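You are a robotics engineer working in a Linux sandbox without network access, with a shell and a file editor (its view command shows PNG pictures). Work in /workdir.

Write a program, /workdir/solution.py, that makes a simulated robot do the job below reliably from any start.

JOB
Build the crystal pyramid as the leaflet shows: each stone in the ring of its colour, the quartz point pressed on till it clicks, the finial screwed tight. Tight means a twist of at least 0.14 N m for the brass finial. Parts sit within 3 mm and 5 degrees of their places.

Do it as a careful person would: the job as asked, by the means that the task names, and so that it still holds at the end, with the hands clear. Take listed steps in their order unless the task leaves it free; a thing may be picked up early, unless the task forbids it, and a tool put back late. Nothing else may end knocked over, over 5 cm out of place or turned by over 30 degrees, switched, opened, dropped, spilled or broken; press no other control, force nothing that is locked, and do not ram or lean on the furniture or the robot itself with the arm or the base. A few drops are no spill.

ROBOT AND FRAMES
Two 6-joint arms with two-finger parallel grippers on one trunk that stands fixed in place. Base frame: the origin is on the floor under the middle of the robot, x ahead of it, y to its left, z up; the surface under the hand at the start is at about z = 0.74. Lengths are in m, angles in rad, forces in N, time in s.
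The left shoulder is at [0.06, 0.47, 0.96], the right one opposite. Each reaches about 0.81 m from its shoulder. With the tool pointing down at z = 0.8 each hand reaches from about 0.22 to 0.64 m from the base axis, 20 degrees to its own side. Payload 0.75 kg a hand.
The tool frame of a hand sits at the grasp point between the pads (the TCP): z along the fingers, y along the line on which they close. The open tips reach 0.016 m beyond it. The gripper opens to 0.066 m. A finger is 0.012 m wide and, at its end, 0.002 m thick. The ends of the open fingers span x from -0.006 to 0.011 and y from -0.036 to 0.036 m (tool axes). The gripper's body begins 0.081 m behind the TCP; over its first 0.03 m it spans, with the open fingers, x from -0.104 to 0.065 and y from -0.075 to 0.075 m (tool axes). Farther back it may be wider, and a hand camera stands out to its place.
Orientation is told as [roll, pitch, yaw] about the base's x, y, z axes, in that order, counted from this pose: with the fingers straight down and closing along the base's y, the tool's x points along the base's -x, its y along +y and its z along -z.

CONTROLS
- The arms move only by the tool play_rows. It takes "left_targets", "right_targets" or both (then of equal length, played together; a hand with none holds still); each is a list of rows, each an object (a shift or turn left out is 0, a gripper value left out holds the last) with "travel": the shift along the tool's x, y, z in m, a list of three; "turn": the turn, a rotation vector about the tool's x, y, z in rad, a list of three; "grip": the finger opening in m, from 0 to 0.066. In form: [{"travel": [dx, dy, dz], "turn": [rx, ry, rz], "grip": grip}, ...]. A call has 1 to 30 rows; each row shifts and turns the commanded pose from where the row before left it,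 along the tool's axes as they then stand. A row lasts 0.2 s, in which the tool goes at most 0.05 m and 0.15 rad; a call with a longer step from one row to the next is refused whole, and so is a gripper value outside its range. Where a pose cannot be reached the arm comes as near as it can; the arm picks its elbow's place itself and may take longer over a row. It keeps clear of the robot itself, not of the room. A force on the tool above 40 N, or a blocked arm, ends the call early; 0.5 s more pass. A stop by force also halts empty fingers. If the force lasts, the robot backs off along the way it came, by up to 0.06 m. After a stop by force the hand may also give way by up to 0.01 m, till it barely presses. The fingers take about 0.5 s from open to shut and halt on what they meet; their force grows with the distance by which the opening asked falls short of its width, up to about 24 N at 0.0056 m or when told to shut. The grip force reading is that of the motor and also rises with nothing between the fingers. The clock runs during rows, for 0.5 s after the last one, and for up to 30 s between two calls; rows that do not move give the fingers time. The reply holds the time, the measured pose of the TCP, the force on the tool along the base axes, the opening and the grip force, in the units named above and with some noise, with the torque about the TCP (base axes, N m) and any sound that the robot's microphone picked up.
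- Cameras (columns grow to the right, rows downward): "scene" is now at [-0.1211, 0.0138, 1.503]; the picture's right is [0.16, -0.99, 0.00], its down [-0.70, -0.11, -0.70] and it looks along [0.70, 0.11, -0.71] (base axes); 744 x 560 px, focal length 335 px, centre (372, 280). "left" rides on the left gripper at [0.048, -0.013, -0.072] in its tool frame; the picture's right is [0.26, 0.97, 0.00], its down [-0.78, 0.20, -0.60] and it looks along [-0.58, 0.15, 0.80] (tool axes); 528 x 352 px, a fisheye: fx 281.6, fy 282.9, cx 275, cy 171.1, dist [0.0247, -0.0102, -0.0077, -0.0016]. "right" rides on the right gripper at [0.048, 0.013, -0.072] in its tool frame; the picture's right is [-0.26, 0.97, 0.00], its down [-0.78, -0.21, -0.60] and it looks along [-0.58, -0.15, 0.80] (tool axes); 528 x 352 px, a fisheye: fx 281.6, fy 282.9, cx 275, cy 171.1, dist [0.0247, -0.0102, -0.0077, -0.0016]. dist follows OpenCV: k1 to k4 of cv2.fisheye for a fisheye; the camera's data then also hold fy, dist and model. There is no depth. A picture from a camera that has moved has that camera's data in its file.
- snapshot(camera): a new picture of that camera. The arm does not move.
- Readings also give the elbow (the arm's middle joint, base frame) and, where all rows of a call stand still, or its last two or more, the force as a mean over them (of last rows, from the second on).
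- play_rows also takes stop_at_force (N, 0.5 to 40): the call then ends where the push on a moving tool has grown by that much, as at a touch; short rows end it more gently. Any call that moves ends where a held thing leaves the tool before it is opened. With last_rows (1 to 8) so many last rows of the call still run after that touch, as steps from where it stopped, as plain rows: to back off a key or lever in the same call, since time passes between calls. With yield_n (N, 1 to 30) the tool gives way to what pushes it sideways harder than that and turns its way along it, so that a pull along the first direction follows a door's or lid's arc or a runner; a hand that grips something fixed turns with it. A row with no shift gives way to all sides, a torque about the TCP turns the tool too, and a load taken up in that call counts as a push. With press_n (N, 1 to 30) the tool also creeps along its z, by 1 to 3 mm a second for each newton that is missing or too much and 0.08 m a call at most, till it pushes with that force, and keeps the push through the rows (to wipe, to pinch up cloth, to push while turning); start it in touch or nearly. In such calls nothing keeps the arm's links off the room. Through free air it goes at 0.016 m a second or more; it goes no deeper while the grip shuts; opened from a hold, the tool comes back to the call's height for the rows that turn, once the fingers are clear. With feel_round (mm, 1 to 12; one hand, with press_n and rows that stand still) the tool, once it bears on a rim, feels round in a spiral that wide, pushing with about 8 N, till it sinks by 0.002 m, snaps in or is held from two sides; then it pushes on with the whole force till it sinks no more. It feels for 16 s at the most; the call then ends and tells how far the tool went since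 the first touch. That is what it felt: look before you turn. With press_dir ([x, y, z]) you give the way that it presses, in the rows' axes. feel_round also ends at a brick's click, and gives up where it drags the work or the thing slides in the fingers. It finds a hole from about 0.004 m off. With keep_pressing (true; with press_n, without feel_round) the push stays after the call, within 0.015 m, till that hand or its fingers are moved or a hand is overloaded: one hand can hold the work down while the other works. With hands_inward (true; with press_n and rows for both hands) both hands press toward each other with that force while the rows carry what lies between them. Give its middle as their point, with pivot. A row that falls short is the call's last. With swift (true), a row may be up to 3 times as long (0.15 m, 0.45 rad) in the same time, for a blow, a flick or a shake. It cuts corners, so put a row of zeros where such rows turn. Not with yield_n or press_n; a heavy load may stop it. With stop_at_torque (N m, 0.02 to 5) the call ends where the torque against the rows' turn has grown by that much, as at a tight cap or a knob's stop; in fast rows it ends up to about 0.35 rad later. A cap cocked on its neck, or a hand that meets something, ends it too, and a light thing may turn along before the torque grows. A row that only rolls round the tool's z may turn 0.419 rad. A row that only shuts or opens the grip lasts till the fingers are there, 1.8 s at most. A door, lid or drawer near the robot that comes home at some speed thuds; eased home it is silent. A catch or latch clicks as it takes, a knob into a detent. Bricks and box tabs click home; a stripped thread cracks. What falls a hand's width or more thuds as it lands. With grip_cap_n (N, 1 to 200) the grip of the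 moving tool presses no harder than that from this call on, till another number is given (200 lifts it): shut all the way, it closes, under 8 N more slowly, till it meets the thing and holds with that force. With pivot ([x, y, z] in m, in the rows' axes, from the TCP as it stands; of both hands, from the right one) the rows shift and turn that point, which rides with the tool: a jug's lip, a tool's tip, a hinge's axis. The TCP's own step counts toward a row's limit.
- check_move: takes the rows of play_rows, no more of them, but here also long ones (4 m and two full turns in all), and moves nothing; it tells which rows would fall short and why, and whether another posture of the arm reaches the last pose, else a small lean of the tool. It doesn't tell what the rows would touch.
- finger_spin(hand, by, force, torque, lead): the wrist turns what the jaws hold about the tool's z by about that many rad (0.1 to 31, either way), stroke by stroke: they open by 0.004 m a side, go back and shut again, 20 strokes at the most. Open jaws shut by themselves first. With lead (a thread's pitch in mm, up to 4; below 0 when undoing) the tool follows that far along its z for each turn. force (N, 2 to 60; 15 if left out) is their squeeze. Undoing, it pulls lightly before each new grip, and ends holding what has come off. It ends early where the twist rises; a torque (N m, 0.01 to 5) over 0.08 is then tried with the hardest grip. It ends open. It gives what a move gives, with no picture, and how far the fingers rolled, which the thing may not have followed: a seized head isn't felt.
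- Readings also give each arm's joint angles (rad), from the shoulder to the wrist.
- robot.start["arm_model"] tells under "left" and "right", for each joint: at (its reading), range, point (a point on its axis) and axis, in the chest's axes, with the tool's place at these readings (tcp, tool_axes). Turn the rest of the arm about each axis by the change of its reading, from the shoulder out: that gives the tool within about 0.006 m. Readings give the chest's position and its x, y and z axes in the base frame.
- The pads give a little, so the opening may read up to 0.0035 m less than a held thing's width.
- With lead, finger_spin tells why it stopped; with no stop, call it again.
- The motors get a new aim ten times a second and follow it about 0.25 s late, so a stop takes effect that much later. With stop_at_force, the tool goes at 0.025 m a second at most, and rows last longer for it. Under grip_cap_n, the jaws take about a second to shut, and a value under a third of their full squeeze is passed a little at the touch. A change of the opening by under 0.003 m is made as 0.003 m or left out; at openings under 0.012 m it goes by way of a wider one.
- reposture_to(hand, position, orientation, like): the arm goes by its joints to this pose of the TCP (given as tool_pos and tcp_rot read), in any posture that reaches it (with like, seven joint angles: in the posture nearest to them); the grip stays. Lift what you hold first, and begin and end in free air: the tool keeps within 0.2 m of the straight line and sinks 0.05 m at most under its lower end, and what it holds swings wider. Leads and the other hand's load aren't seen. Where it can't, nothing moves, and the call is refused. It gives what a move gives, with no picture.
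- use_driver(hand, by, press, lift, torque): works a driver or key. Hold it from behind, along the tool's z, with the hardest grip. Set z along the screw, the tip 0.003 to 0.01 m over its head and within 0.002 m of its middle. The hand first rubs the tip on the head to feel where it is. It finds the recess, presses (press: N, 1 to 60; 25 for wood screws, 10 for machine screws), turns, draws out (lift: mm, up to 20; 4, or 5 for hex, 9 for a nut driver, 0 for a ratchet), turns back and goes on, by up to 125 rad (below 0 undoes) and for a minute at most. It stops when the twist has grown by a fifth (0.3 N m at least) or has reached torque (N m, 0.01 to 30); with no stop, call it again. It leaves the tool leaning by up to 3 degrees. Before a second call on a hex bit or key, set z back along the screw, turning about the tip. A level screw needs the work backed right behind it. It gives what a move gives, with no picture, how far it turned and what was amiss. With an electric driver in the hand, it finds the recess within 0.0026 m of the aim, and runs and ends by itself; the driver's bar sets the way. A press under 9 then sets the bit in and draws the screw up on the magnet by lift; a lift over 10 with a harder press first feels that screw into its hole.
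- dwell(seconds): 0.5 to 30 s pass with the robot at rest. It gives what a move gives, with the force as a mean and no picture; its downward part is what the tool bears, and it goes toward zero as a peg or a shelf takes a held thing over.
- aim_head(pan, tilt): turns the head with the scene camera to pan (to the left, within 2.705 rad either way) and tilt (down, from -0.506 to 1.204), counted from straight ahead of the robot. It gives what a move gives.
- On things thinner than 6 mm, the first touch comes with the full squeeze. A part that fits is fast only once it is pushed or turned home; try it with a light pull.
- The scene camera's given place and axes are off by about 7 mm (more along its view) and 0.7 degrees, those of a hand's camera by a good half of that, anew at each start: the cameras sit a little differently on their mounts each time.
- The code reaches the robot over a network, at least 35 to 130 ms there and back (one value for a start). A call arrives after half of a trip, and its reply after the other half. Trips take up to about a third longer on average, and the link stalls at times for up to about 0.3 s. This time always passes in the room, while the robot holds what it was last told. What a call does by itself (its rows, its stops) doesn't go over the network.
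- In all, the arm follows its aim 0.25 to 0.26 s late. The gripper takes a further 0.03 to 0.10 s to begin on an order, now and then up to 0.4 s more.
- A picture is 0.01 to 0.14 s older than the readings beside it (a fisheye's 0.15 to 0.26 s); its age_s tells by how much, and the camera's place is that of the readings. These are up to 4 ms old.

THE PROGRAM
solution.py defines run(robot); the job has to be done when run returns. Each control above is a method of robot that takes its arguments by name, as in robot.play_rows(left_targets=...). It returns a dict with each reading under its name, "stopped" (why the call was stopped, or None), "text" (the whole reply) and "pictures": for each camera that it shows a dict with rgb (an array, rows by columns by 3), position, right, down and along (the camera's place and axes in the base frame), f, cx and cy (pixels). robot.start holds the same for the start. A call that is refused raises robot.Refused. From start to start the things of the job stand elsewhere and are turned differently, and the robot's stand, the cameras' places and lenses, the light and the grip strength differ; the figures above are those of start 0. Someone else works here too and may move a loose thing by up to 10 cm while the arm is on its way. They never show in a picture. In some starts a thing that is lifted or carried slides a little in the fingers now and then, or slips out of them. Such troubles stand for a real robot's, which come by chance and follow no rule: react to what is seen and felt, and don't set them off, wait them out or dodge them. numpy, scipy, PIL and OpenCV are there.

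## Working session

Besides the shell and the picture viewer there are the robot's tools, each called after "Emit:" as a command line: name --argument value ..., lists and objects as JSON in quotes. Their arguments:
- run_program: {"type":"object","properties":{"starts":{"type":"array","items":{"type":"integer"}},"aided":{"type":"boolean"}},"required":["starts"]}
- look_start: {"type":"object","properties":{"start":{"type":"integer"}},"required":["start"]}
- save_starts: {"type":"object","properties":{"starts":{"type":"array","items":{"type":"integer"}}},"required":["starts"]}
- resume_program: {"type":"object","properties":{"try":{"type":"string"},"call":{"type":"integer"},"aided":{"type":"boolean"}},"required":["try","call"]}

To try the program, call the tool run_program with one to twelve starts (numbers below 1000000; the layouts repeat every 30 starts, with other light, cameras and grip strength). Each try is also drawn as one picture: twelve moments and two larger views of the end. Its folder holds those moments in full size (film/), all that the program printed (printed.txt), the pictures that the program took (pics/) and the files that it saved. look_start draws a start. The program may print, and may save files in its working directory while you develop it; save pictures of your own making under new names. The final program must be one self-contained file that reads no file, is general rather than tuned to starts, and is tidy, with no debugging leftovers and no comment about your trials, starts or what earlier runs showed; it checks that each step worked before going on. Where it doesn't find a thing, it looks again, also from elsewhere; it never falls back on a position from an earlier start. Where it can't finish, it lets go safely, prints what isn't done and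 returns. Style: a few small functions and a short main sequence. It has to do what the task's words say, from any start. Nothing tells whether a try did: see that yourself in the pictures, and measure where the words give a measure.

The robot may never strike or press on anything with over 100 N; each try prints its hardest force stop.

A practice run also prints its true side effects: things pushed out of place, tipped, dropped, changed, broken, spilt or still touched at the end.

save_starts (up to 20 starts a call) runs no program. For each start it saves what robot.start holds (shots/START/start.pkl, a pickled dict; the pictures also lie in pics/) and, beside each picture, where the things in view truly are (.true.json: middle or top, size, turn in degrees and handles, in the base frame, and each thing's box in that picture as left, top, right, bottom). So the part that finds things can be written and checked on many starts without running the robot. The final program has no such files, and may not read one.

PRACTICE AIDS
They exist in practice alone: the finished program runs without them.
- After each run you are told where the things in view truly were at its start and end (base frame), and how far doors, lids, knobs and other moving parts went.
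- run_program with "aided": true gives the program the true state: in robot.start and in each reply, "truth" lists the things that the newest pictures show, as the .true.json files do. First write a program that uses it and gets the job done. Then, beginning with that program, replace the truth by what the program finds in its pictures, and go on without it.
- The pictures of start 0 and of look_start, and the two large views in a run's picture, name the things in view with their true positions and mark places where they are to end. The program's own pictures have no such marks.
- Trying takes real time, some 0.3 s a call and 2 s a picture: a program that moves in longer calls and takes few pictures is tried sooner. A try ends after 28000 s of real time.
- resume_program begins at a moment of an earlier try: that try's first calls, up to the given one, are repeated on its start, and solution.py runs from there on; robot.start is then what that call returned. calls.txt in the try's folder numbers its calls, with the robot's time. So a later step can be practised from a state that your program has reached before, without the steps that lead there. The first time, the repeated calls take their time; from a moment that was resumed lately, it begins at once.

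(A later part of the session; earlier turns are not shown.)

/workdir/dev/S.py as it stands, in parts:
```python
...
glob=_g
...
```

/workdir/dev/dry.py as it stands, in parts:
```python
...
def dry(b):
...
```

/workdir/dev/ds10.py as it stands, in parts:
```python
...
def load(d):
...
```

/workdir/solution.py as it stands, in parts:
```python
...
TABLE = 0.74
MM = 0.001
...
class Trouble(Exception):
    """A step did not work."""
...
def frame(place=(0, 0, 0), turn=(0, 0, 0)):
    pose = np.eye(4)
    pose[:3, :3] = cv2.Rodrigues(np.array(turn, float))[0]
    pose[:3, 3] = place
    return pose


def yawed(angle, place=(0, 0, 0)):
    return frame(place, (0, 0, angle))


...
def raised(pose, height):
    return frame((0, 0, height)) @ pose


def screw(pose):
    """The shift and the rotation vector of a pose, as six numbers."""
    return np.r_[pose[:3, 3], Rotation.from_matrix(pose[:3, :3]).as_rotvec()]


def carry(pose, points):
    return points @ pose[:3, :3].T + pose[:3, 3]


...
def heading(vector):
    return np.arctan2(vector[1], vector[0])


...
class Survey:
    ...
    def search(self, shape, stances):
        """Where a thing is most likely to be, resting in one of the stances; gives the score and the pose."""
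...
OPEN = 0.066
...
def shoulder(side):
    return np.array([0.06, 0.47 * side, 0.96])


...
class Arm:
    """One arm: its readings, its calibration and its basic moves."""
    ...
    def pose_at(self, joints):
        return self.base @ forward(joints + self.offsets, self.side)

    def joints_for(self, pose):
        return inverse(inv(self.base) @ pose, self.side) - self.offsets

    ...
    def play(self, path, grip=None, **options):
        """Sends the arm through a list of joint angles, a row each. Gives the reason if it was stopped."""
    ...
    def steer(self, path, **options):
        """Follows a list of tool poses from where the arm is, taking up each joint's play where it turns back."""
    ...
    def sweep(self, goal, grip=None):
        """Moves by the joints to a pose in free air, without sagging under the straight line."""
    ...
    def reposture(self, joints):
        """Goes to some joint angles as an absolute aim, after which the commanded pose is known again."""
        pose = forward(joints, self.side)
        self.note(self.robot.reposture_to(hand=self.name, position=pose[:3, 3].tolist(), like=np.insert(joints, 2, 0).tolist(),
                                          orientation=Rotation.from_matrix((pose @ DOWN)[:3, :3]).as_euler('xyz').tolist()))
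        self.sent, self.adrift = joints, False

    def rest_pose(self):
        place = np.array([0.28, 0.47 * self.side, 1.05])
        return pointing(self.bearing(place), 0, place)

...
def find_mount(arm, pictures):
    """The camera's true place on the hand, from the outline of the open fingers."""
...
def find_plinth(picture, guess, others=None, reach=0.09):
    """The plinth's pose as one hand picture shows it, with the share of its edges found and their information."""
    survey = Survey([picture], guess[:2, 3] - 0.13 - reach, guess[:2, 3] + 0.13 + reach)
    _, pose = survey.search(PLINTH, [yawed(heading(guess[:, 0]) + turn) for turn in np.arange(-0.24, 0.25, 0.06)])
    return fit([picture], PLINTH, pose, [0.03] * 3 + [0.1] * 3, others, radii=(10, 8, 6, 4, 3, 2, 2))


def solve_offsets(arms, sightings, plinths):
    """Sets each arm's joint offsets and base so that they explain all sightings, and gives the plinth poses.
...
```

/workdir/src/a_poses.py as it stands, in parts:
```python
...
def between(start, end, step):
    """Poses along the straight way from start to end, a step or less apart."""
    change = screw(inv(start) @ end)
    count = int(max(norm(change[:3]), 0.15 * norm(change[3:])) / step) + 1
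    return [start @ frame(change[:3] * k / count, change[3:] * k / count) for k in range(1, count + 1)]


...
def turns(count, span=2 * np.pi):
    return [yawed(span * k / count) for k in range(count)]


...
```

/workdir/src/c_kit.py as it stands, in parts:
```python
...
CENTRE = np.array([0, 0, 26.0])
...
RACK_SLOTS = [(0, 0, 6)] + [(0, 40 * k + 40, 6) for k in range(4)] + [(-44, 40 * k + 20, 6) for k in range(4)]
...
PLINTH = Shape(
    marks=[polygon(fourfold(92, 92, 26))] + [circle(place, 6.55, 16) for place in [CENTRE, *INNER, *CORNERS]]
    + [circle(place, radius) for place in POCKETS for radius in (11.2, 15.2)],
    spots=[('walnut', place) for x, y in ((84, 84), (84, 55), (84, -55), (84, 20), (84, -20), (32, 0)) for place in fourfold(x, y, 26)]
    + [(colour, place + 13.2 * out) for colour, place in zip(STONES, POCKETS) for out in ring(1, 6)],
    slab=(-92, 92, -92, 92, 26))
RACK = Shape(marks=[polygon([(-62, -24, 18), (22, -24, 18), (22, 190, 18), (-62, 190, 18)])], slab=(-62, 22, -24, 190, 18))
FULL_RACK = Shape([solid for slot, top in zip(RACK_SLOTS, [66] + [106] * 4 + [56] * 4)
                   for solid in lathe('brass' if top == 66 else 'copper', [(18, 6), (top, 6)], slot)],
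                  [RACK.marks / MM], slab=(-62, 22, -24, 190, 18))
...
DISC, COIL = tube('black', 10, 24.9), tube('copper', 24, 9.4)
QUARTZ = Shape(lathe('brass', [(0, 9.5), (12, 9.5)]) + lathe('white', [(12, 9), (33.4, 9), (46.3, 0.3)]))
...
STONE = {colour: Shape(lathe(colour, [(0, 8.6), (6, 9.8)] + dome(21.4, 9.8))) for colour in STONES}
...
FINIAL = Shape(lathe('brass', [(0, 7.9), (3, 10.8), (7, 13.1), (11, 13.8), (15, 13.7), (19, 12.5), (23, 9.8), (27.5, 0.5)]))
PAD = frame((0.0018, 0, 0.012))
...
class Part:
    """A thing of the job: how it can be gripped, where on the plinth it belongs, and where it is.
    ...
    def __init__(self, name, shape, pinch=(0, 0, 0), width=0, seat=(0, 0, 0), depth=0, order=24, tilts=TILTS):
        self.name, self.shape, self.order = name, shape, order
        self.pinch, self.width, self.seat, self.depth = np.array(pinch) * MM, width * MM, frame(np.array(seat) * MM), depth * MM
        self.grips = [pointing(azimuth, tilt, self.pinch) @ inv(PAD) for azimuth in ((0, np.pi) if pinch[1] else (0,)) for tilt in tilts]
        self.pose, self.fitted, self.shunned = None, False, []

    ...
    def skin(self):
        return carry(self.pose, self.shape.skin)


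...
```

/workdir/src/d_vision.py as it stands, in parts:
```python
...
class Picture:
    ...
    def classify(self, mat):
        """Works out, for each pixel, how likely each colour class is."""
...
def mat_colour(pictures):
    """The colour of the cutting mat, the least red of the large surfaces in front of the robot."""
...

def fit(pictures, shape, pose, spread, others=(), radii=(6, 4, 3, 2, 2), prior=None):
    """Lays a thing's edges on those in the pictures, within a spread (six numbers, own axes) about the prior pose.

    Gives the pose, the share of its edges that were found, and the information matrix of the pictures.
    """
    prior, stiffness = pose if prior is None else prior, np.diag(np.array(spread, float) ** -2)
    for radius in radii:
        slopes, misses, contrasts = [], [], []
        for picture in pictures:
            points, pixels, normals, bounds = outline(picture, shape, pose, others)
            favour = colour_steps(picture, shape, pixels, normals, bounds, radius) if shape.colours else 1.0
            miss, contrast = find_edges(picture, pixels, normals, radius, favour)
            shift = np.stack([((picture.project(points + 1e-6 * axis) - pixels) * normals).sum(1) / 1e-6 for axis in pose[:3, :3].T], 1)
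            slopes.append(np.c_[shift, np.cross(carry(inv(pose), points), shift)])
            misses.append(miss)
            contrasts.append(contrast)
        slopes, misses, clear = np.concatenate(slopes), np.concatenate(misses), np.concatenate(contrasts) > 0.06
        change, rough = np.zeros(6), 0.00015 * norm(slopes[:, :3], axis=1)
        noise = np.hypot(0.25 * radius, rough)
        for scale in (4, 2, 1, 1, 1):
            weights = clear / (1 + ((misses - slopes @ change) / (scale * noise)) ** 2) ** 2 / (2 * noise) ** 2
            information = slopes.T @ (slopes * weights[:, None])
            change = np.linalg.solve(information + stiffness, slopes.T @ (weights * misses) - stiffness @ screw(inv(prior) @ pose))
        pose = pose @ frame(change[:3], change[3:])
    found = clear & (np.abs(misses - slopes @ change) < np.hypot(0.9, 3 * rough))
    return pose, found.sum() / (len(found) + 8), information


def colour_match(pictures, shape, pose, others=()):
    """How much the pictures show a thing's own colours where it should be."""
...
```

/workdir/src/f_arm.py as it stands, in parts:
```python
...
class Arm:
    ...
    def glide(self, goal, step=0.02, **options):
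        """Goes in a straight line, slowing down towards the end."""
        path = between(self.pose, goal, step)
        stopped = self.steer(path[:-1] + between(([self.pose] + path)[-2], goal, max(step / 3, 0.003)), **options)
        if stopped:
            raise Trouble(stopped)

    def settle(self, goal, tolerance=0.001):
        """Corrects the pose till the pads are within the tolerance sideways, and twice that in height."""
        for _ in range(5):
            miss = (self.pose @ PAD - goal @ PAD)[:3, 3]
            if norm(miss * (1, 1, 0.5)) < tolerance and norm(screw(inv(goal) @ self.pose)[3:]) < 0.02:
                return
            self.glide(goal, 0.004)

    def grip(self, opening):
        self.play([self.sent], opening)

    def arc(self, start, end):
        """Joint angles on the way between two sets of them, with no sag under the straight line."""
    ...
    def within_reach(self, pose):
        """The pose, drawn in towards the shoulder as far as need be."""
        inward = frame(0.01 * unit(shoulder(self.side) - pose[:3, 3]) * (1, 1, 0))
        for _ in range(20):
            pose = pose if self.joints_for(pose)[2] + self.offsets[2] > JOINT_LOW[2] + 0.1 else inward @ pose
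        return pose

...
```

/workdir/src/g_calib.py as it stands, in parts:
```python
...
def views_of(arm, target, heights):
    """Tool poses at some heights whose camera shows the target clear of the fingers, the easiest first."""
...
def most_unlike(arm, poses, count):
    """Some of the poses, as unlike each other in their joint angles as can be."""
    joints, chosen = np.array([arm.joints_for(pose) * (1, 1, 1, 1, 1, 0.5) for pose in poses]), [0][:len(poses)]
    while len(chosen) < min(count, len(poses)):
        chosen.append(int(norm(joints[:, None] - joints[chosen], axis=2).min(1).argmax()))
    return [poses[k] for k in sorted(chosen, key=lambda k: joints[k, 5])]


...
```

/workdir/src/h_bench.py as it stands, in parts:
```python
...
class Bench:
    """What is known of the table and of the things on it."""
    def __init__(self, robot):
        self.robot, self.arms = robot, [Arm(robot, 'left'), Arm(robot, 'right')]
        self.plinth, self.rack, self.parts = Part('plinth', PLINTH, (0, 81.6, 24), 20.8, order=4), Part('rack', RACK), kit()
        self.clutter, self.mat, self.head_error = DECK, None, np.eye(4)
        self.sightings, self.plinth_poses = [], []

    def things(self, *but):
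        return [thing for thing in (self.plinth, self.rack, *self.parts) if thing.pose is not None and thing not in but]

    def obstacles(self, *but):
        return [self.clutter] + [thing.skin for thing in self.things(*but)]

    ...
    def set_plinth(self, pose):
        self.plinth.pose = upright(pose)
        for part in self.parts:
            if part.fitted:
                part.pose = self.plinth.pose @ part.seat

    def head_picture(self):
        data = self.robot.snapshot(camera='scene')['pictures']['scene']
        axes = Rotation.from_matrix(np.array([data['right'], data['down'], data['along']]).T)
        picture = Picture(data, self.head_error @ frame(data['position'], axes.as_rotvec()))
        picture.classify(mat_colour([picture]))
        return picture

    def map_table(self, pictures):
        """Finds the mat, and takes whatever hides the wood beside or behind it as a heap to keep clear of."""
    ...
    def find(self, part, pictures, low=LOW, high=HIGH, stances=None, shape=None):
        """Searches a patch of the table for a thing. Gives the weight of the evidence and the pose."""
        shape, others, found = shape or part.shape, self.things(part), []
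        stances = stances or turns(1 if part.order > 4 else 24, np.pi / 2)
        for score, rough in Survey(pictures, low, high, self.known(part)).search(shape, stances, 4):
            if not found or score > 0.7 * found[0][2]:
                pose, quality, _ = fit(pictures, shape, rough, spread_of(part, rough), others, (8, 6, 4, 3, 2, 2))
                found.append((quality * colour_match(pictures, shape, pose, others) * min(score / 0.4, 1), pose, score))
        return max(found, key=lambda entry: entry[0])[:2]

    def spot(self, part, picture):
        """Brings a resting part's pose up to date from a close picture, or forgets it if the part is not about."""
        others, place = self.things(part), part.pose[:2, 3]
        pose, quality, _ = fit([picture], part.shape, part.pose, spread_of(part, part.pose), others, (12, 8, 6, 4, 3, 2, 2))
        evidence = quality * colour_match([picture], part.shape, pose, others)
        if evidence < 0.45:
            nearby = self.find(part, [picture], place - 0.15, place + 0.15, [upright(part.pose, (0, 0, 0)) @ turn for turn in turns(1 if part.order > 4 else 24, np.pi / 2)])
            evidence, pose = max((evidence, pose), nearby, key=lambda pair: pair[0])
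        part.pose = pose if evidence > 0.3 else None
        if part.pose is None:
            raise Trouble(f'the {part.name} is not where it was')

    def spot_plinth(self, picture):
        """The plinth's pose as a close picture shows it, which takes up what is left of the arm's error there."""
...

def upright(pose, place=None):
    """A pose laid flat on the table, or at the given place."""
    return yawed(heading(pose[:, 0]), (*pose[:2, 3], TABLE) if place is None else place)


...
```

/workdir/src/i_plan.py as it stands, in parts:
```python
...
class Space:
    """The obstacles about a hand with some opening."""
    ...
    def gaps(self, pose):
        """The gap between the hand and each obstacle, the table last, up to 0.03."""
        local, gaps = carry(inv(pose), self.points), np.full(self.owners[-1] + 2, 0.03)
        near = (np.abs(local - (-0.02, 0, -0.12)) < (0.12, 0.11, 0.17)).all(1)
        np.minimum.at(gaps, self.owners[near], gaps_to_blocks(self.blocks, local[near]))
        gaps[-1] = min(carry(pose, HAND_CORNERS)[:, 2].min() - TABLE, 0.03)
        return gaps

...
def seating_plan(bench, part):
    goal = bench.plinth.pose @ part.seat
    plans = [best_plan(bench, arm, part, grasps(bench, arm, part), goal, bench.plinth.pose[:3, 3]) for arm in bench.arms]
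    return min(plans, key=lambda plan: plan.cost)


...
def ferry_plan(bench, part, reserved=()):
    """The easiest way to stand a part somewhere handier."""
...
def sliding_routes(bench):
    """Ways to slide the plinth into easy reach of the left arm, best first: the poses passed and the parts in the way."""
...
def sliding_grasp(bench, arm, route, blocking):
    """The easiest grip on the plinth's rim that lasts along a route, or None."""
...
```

```bash
cd /workdir && python3 - <<'E'
p='src/d_vision.py'; s=open(p).read()
s=s.replace("radii=(6, 4, 3, 2, 2), prior=None):","radii=(6, 4, 3, 2, 2), about=np.eye(4)):")
s=s.replace("within a spread (six numbers, own axes) about the prior pose.","letting it shift and turn by some spread about a frame of its own.")
s=s.replace("    prior, stiffness = pose if prior is None else prior, np.diag(np.array(spread, float) ** -2)\n","""    back = about[:3, :3].T
    scaled = np.block([[back, back @ np.cross(about[:3, 3], np.eye(3))], [0 * back, back]]) / np.array(spread)[:, None]
    prior, stiffness = pose, scaled.T @ scaled
""")
open(p,'w').write(s)
p='src/c_kit.py'; s=open(p).read()
s=s.replace("        self.pose, self.fitted, self.shunned","        self.stances = turns(1) if order > 4 else turns(48) if shape.blocks else turns(24, np.pi / 2)\n        self.pose, self.fitted, self.shunned")
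open(p,'w').write(s)
p='src/h_bench.py'; s=open(p).read()
s=s.replace("        stances = stances or turns(1 if part.order > 4 else 24, np.pi / 2)\n","").replace("search(shape, stances, 4)","search(shape, stances or part.stances, 4)")
s=s.replace("place + 0.15, [upright(part.pose, (0, 0, 0)) @ turn for turn in turns(1 if part.order > 4 else 24, np.pi / 2)])","place + 0.15)")
s=s.replace("Part('rack', RACK)","Part('rack', RACK, order=1)")
s=s.replace('''def upright(pose, place=None):
    """A pose laid flat on the table, or at the given place."""
    return yawed(heading(pose[:, 0]), (*pose[:2, 3], TABLE) if place is None else place)''','''def upright(pose):
    return yawed(heading(pose[:, 0]), (*pose[:2, 3], TABLE))''')
open(p,'w').write(s)
E
python3 - <<'E'
import numpy as np
t=np.array([1.,2,3]); w=np.array([.3,-.2,.5]); print(np.cross(t,np.eye(3))@w, np.cross(w,t))
E
cat > src/j_moves.py <<'E'
# ---------------------------------------------------------------------------------------------- moving things

def travel(bench, arm, goal, opening=None):
    """Goes up, across and down to a pose, as low as the things on the way allow."""
    space = Space(bench.obstacles(arm.load), max(opening or 0, arm.opening))
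    tree, lowest = KDTree(space.points), carry(arm.hold, arm.load.shape.skin[::3]) if arm.load else PAD[None, :3, 3]

    def free(pose):
        points = carry(pose, lowest)
        return min(space.gaps(pose).min(), tree.query(points)[0].min(), points[:, 2].min() - TABLE) > 0.022

    for level in np.arange(0.78, 1.14, 0.015):
        up, over = (arm.within_reach(raised(pose, max(level - pose[2, 3], 0))) for pose in (arm.pose, goal))
        if all(free(arm.pose_at(joints)) for joints in arm.arc(arm.joints_for(up), arm.joints_for(over))):
            break
    else:
        raise Trouble('there is no free way')
    if level > arm.pose[2, 3]:
        arm.glide(up)
    arm.sweep(over, opening)
    if level > goal[2, 3]:
        arm.settle(over, 0.003)
        arm.glide(goal)


def park(bench, arm):
    if norm(arm.pose[:3, 3] - arm.rest_pose()[:3, 3]) > 0.04:
        travel(bench, arm, arm.rest_pose())


def call_up(bench, arm):
    """Makes room for one arm by parking the other."""
    park(bench, bench.arms[arm is bench.arms[0]])


def look_from(bench, arm, pose):
    call_up(bench, arm)
    travel(bench, arm, pose, None if arm.load else OPEN)
    return arm.picture()


def above(bench, arm, part, pose):
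    """The lowest pose over a given one at which the open hand is clear of a part and of all else."""
    space, pose = Space(bench.obstacles(), OPEN), raised(pose, part.skin[:, 2].max() + 0.025 - (pose @ PAD)[2, 3])
    while space.gaps(pose).min() < 0.015:
        pose = raised(pose, 0.01)
    return arm.within_reach(pose)


def pick(bench, arm, part, grasp):
    """Looks at a part from close by, and takes hold of it."""
    planned = part.pose @ grasp
    bench.spot(part, look_from(bench, arm, above(bench, arm, part, planned)))
    goal = part.pose @ grasp
    if norm(screw(inv(planned) @ goal) * (1, 1, 1, 0.06, 0.06, 0.06)) > 0.012:
        raise Trouble(f'the {part.name} has moved')
    part.shunned.append(goal)
    arm.grip(part.width + SPARE)
    arm.settle(arm.within_reach(raised(goal, arm.pose[2, 3] - goal[2, 3])), 0.0015)
    arm.glide(raised(goal, 0.008), 0.006, stop_at_force=15)
    arm.glide(goal, 0.004)
    arm.settle(goal, 0.0012)
    arm.grip(0)
    if not -0.0045 < arm.opening - part.width < 0.004:
        raise Trouble(f'the {part.name} is not in the fingers')
    hold = inv(arm.pose) @ part.pose
    arm.load, arm.hold = part, frame((0, -carry(hold @ grasp, PAD[:3, 3])[1], 0)) @ hold
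    part.shunned.pop()


def check_load(bench, arm):
    """Sees how the held part sits in the fingers, and gives the picture."""
    part, picture = arm.load, arm.picture()
    spread = [0.002, 0.0005, 0.002, 0.1 if part.pinch[1] else 0.02, 0.06, 0.02]
    pose, quality, _ = fit([picture], part.shape, part.pose, spread, bench.things(part), (14, 10, 6, 4, 3, 2, 2), inv(arm.hold) @ PAD)
    if quality > 0.4:
        part.pose, arm.hold = pose, inv(arm.pose) @ pose
    return picture


def lift(bench, arm):
    arm.glide(raised(arm.pose, 0.02), 0.004)
    check_load(bench, arm)


def let_go(arm):
    part, arm.load = arm.load, None
    arm.grip(part.width + SPARE)
    arm.glide(arm.within_reach(raised(arm.pose, part.skin[:, 2].max() + 0.02 - (arm.pose @ PAD)[2, 3])), 0.008)


def set_down(bench, arm, goal):
    """Stands the held part on the table."""
    part = arm.load
    travel(bench, arm, raised(goal, 0.025) @ inv(arm.hold))
    check_load(bench, arm)
    arm.glide(raised(goal, 0.006) @ inv(arm.hold), 0.006)
    arm.steer(between(arm.pose, raised(goal, -0.002) @ inv(arm.hold), 0.003), stop_at_force=6)
    part.pose = upright(part.pose)
    let_go(arm)


def ferry(bench, part, reserved=()):
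    plan = ferry_plan(bench, part, reserved)
    if plan.cost == np.inf:
        raise Trouble(f'the {part.name} cannot be reached')
    pick(bench, plan.arm, part, plan.grasp)
    lift(bench, plan.arm)
    set_down(bench, plan.arm, plan.goal)


def line_up(bench, arm, place):
    """Brings the held part just over its seat, given in the plinth's frame. Gives the tool's pose with the part home."""
    for gap in (0.01, 0.004):
        home = bench.spot_plinth(check_load(bench, arm)) @ place @ inv(arm.hold)
        arm.settle(raised(home, arm_depth(arm) + gap), 0.15 * gap)
    return home


def arm_depth(arm):
    return arm.load.depth


def press(arm, force, rows=1, **options):
    arm.play([arm.sent] * rows, press_n=force, press_dir=(-arm.pose[2, :3]).tolist(), **options)


def insert(bench, arm, goal):
    """Puts the held part into or onto its mate, feeling for the hole if need be."""
    part, place = arm.load, inv(bench.plinth.pose) @ goal
    travel(bench, arm, raised(goal, part.depth + 0.02) @ inv(arm.hold))
    for _ in range(3):
        home = line_up(bench, arm, place)
        arm.steer(between(arm.pose, raised(home, -0.006), 0.003), stop_at_force=8)
        if arm.pose[2, 3] - home[2, 3] > part.depth - 0.004:
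            press(arm, 8, feel_round=4)
        if arm.pose[2, 3] - home[2, 3] < part.depth - 0.004:
            return home
        arm.glide(raised(home, part.depth + 0.015), 0.005)
    raise Trouble(f'the {part.name} does not go home')


E
cat > src/k_job.py <<'E'
# ---------------------------------------------------------------------------------------------- the job

def calibrate(bench, arms, count):
    """Shows the plinth to each hand's camera from several sides, and works out the arms' errors. Gives the pictures."""
    taken = []
    for arm in arms:
        views = most_unlike(arm, clear_views(bench, arm, carry(bench.plinth.pose, CENTRE * MM), (0.915, 0.98)), count)
        pictures = [look_from(bench, arm, view) for view in views]
        if arm.mat is None:
            arm.mount, arm.mat = find_mount(arm, pictures), mat_colour(pictures)
            for picture in pictures:
                picture.mount = arm.mount
                picture.classify(arm.mat)
        taken += [(arm, picture) for picture in pictures]
    bench.plinth_poses.append(bench.plinth.pose)
    unused = list(taken)
    for _ in range(3):
        for arm, picture in list(unused):
            picture.pose = arm.pose_at(picture.joints) @ arm.mount
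            pose, quality, information = find_plinth(picture, bench.plinth.pose, bench.things(bench.plinth))
            if quality > 0.65:
                bench.sightings.append((arm, picture.joints, len(bench.plinth_poses) - 1, inv(picture.pose) @ pose, information))
                unused.remove((arm, picture))
        bench.set_plinth(solve_offsets(bench.arms, bench.sightings, bench.plinth_poses)[-1])
    for arm, picture in taken:
        picture.pose = arm.pose_at(picture.joints) @ arm.mount
    return [picture for _, picture in taken]


def clear_views(bench, arm, target, heights):
    space = Space(bench.obstacles(), OPEN)
    return [view for view in views_of(arm, target, heights) if space.gaps(view).min() > 0.025]


def look_around(bench):
    """Pictures of the whole table from both hands and from the head."""
    pictures = []
    for arm in bench.arms:
        for x, y in ((0.3, 0.36), (0.6, 0.38), (0.58, 0.1), (0.3, 0.1)):
            pictures += [look_from(bench, arm, view) for view in clear_views(bench, arm, np.array([x, y * arm.side, TABLE]), (1.0,))[:1]]
        park(bench, arm)
    return pictures + [bench.head_picture()]


def get_bearings(bench):
    """Calibrates the arms and the head on the plinth, and finds everything on the table."""
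    for arm in bench.arms:
        arm.reposture(arm.joints_for(arm.rest_pose()))
    bench.robot.aim_head(pan=0.05, tilt=0.9)
    head = bench.head_picture()
    bench.set_plinth(bench.find(bench.plinth, [head])[1])
    rough = bench.plinth.pose
    bench.map_table([head])
    pictures = calibrate(bench, bench.arms[::-1], 7)
    bench.head_error = bench.plinth.pose @ inv(fit([head], PLINTH, rough, [0.01] * 5 + [0.02], radii=(3, 2, 2))[0])
    pictures += look_around(bench)
    bench.rack.pose = upright(bench.find(bench.rack, pictures, shape=FULL_RACK)[1])
    for part, slot in zip([part for part in bench.parts if part.width == 0.012], RACK_SLOTS):
        part.pose = bench.rack.pose @ frame(np.array(slot) * MM)
    for part in sorted(bench.parts, key=lambda part: (part.order > 4, part.shape in (DISC, QUARTZ))):
        if part.pose is None:
            part.pose = upright(bench.find(part, pictures)[1])
    bench.map_table(pictures)


def draw_plinth_near(bench):
    """Clears a way and slides the plinth to where the left arm reaches all over it."""
    arm, plinth = bench.arms[0], bench.plinth
    if norm((plinth.pose[:3, 3] - shoulder(1))[:2]) < 0.44:
        return
    for route, blocking in sliding_routes(bench)[:40]:
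        grasp = sliding_grasp(bench, arm, route, blocking)
        if grasp is not None:
            break
    for part in blocking:
        ferry(bench, part, [carry(pose, PLINTH.skin) for pose in route])
    pick(bench, arm, plinth, grasp)
    arm.steer([step for before, after in zip(route, route[1:]) for step in between(before @ inv(arm.hold), after @ inv(arm.hold), 0.008)])
    bench.set_plinth(plinth.pose)
    let_go(arm)
    bench.spot(plinth, look_from(bench, arm, clear_views(bench, arm, carry(plinth.pose, CENTRE * MM), (0.92,))[0]))
    calibrate(bench, [arm], 6)


def fit_part(bench, part):
    plan = seating_plan(bench, part)
    if plan.cost == np.inf:
        ferry(bench, part)
        plan = seating_plan(bench, part)
    if plan.cost == np.inf:
        raise Trouble('no plan')
    arm = plan.arm
    pick(bench, arm, part, plan.grasp)
    lift(bench, arm)
    insert(bench, arm, plan.goal)
    if part.shape is QUARTZ:
        press(arm, 26, 20)
    if part.shape is FINIAL:
        arm.note(bench.robot.finger_spin(hand=arm.name, by=31, force=20, torque=0.2, lead=1.0))
        arm.note(bench.robot.finger_spin(hand=arm.name, by=31, force=20, torque=0.2, lead=1.0))
        arm.adrift = True
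    part.fitted = True
    let_go(arm)
    bench.set_plinth(bench.plinth.pose)
    arm.grip(OPEN)
    arm.picture()


def run(robot):
    bench = Bench(robot)
    get_bearings(bench)
    draw_plinth_near(bench)
    for part in bench.parts:
        for _ in range(2):
            try:
                fit_part(bench, part)
                break
            except Trouble as trouble:
                print(trouble)
                if part.pose is None or any(arm.load for arm in bench.arms):
                    return
                for arm in bench.arms:
                    if arm.pose[2, 3] < 0.9:
                        arm.grip(part.width + SPARE)
                        arm.glide(arm.within_reach(raised(arm.pose, 0.1)))
    for arm in bench.arms:
        park(bench, arm)
E
cat > dev/trace.py <<'E'


# ---- development tracing (not part of the final program)
import pickle as _pk, time as _tm, traceback as _tb
np.set_printoptions(suppress=True, linewidth=250, precision=1)
_D = {'n': 0, 't': 0, 'depth': 0, 'pic': 0, 'bench': None}
def note(*a):
    with open('notes.txt', 'a') as f: print('%4d %5.0f' % (_D['n'], _D['t']), ' ' * _D['depth'], *[round(x, 2) if isinstance(x, float) else x for x in a], file=f)
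def keep(*a):
    with open('keep.pkl', 'ab') as f: _pk.dump(a, f)
class _Log:
    def __init__(s, robot):
        s._r, s.start, s.Refused = robot, robot.start, robot.Refused
        s._put('start', {}, robot.start)
    def _put(s, name, kw, o):
        d = {k: v for k, v in o.items() if k != 'pictures'}; _D['t'] = d.get('t', _D['t'])
        with open('log.pkl', 'ab') as f: _pk.dump((_D['n'], name, kw, d), f)
    def __getattr__(s, name):
        def call(**kw):
            o = getattr(s._r, name)(**kw); _D['n'] += 1; s._put(name, kw, o)
            odd = {k: v for k, v in o.items() if not k.startswith(('left_', 'right_', 'chest', 'head pan')) and k not in ('t', 'text', 'pictures', 'truth') and v}
            opts = {k: v for k, v in kw.items() if k in ('press_n', 'feel_round', 'stop_at_force', 'by')}
            if odd and name != 'snapshot' or 'press_n' in opts: note('>', name, opts, odd)
            return o
        return call
def _short(x):
    if isinstance(x, (Part, Arm)): return x.name
    if isinstance(x, Plan): return 'plan(%.1f %s %s)' % (x.cost, x.arm and x.arm.name, None if x.grasp is None else round(np.degrees(np.arccos(-x.grasp[2, 2]))))
    if isinstance(x, np.ndarray) and x.shape == (4, 4): return str(np.round(x[:3, 3] * 1e3).astype(int))
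    if isinstance(x, (bool, str)): return str(x)
    return ''
def _wrap(name):
    f = globals()[name]
    def g(*a, **k):
        quiet = name.endswith('plan')
        if not quiet: note(name, *[s for s in map(_short, a) if s])
        _D['depth'] += 1
        try: r = f(*a, **k)
        except Trouble as e:
            if not hasattr(e, 'told'): note('TROUBLE', e); e.told = 1
            raise
        finally: _D['depth'] -= 1
        if quiet: note(name, _short(r))
        return r
    globals()[name] = g
for _n in TRACED:
    if _n in globals(): _wrap(_n)
_NAMES = {id(v): k for k, v in list(globals().items()) if isinstance(v, Shape)}; _NAMES.update({id(v): k for k, v in STONE.items()})
_fit, _picture, _settle, _steer, _grip, _binit = fit, Arm.picture, Arm.settle, Arm.steer, Arm.grip, Bench.__init__
def fit(pictures, shape, pose, spread, others=(), *a, **k):
    r = _fit(pictures, shape, pose, spread, others, *a, **k); p = pictures[0]
    if len(pictures) == 1 and hasattr(p, 'number') and id(shape) in _NAMES:
        keep('fit', p.number, _NAMES[id(shape)], pose, r[0], r[1], p.pose, [(_NAMES[id(o.shape)], o.pose) for o in others])
        if p.number == _D['pic']: note('fit', '#%d' % p.number, _NAMES[id(shape)], 'q%.2f' % r[1], 'c%.2f' % colour_match(pictures, shape, r[0], others), screw(inv(pose) @ r[0]) * 1e3)
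    return r
def _pic(s):
    p = _picture(s); _D['pic'] += 1; p.number = _D['pic']; keep('pic', p.number, _D['n'], s.side, p.pose, s.mount, s.opening, s.mat, s.joints); return p
def _set(s, goal, *a, **k):
    n = _D['n']; r = _settle(s, goal, *a, **k)
    if not a or a[0] < 0.0013: note('settled', _D['n'] - n, (s.pose @ PAD - goal @ PAD)[:3, 3] * 1e3, screw(inv(goal) @ s.pose)[3:] * 1e3)
    return r
def _st(s, path, **k):
    r = _steer(s, path, **k)
    if k and (r or k.get('stop_at_force', 99) < 15): note('steered', k, 'left', (s.pose @ PAD - path[-1] @ PAD)[:3, 3] * 1e3, 'z', (s.load.pose[2, 3] - TABLE) * 1e3 if s.load else '', np.array(s.reply[s.name + '_ft_force']))
    return r
def _gr(s, o, *a, **k):
    r = _grip(s, o, *a, **k)
    if o == 0: note('grip', s.opening * 1e3, s.reply[s.name + '_gripper_force'])
    return r
def _bi(s, robot): _binit(s, robot); _D['bench'] = s
Arm.picture, Arm.settle, Arm.steer, Arm.grip, Bench.__init__ = _pic, _set, _st, _gr, _bi
_press = press
def press(arm, *a, **k):
    before = arm.pose; r = _press(arm, *a, **k); note('pressed', (arm.pose - before)[:3, 3] * 1e3, 'z', (arm.load.pose[2, 3] - TABLE) * 1e3 if arm.load else '', np.array(arm.reply[arm.name + '_ft_force'])); return r
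def _state():
    b = _D['bench']
    return dict(bench={k: v for k, v in b.__dict__.items() if k not in ('robot', 'arms', 'plinth', 'rack', 'parts', 'sightings')},
                arms=[{k: v for k, v in a.__dict__.items() if k not in ('robot', 'reply', 'load')} for a in b.arms],
                parts=[{k: v for k, v in p.__dict__.items() if k not in ('shape', 'grips', 'stances')} for p in [b.plinth, b.rack] + b.parts],
                sightings=[(s[0].side, *s[1:]) for s in b.sightings])
def _checkpoint(name):
    f = globals()[name]
    def g(*a, **k): keep('state', _D['n'], name, _short(a[-1]), _state()); return f(*a, **k)
    globals()[name] = g
for _n in ('fit_part', 'draw_plinth_near'): _checkpoint(_n)
_run = run
def run(robot):
    try: _run(_Log(robot))
    except Exception: note(_tb.format_exc()); print(_tb.format_exc()[-300:])
    note('END cpu', _tm.process_time())
E
cat > dev/build.py <<'E'
import sys,glob
TRACED="\nTRACED = 'get_bearings calibrate look_around draw_plinth_near fit_part ferry pick lift set_down insert seating_plan ferry_plan recover look_for screw_tight click_home inspect'.split()\n"
def source(): return ''.join(open(f).read() for f in sorted(glob.glob('/workdir/src/*.py')))
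def traced(extra=''): return source()+extra+TRACED+open('/workdir/dev/trace.py').read()
if __name__=='__main__':
    open('/workdir/solution.py','w').write((source() if sys.argv[1:]==['final'] else traced(''.join(open(f).read() for f in sys.argv[1:]))).rstrip()+'\n')
E
python3 dev/build.py && python3 -c "import solution" && wc -l solution.py
```

```text
[-1.6 -0.4  0.8] [-1.6 -0.4  0.8]
1403 solution.py
```

```bash
cd /workdir; ls; wc -l src/*.py
```

```text
__pycache__
dev
pics
runs
shots
solution.py
src
start0
   87 src/a_poses.py
  148 src/b_shapes.py
   84 src/c_kit.py
  172 src/d_vision.py
   66 src/e_survey.py
  161 src/f_arm.py
   70 src/g_calib.py
  121 src/h_bench.py
  133 src/i_plan.py
  142 src/j_moves.py
  127 src/k_job.py
 1311 total
```

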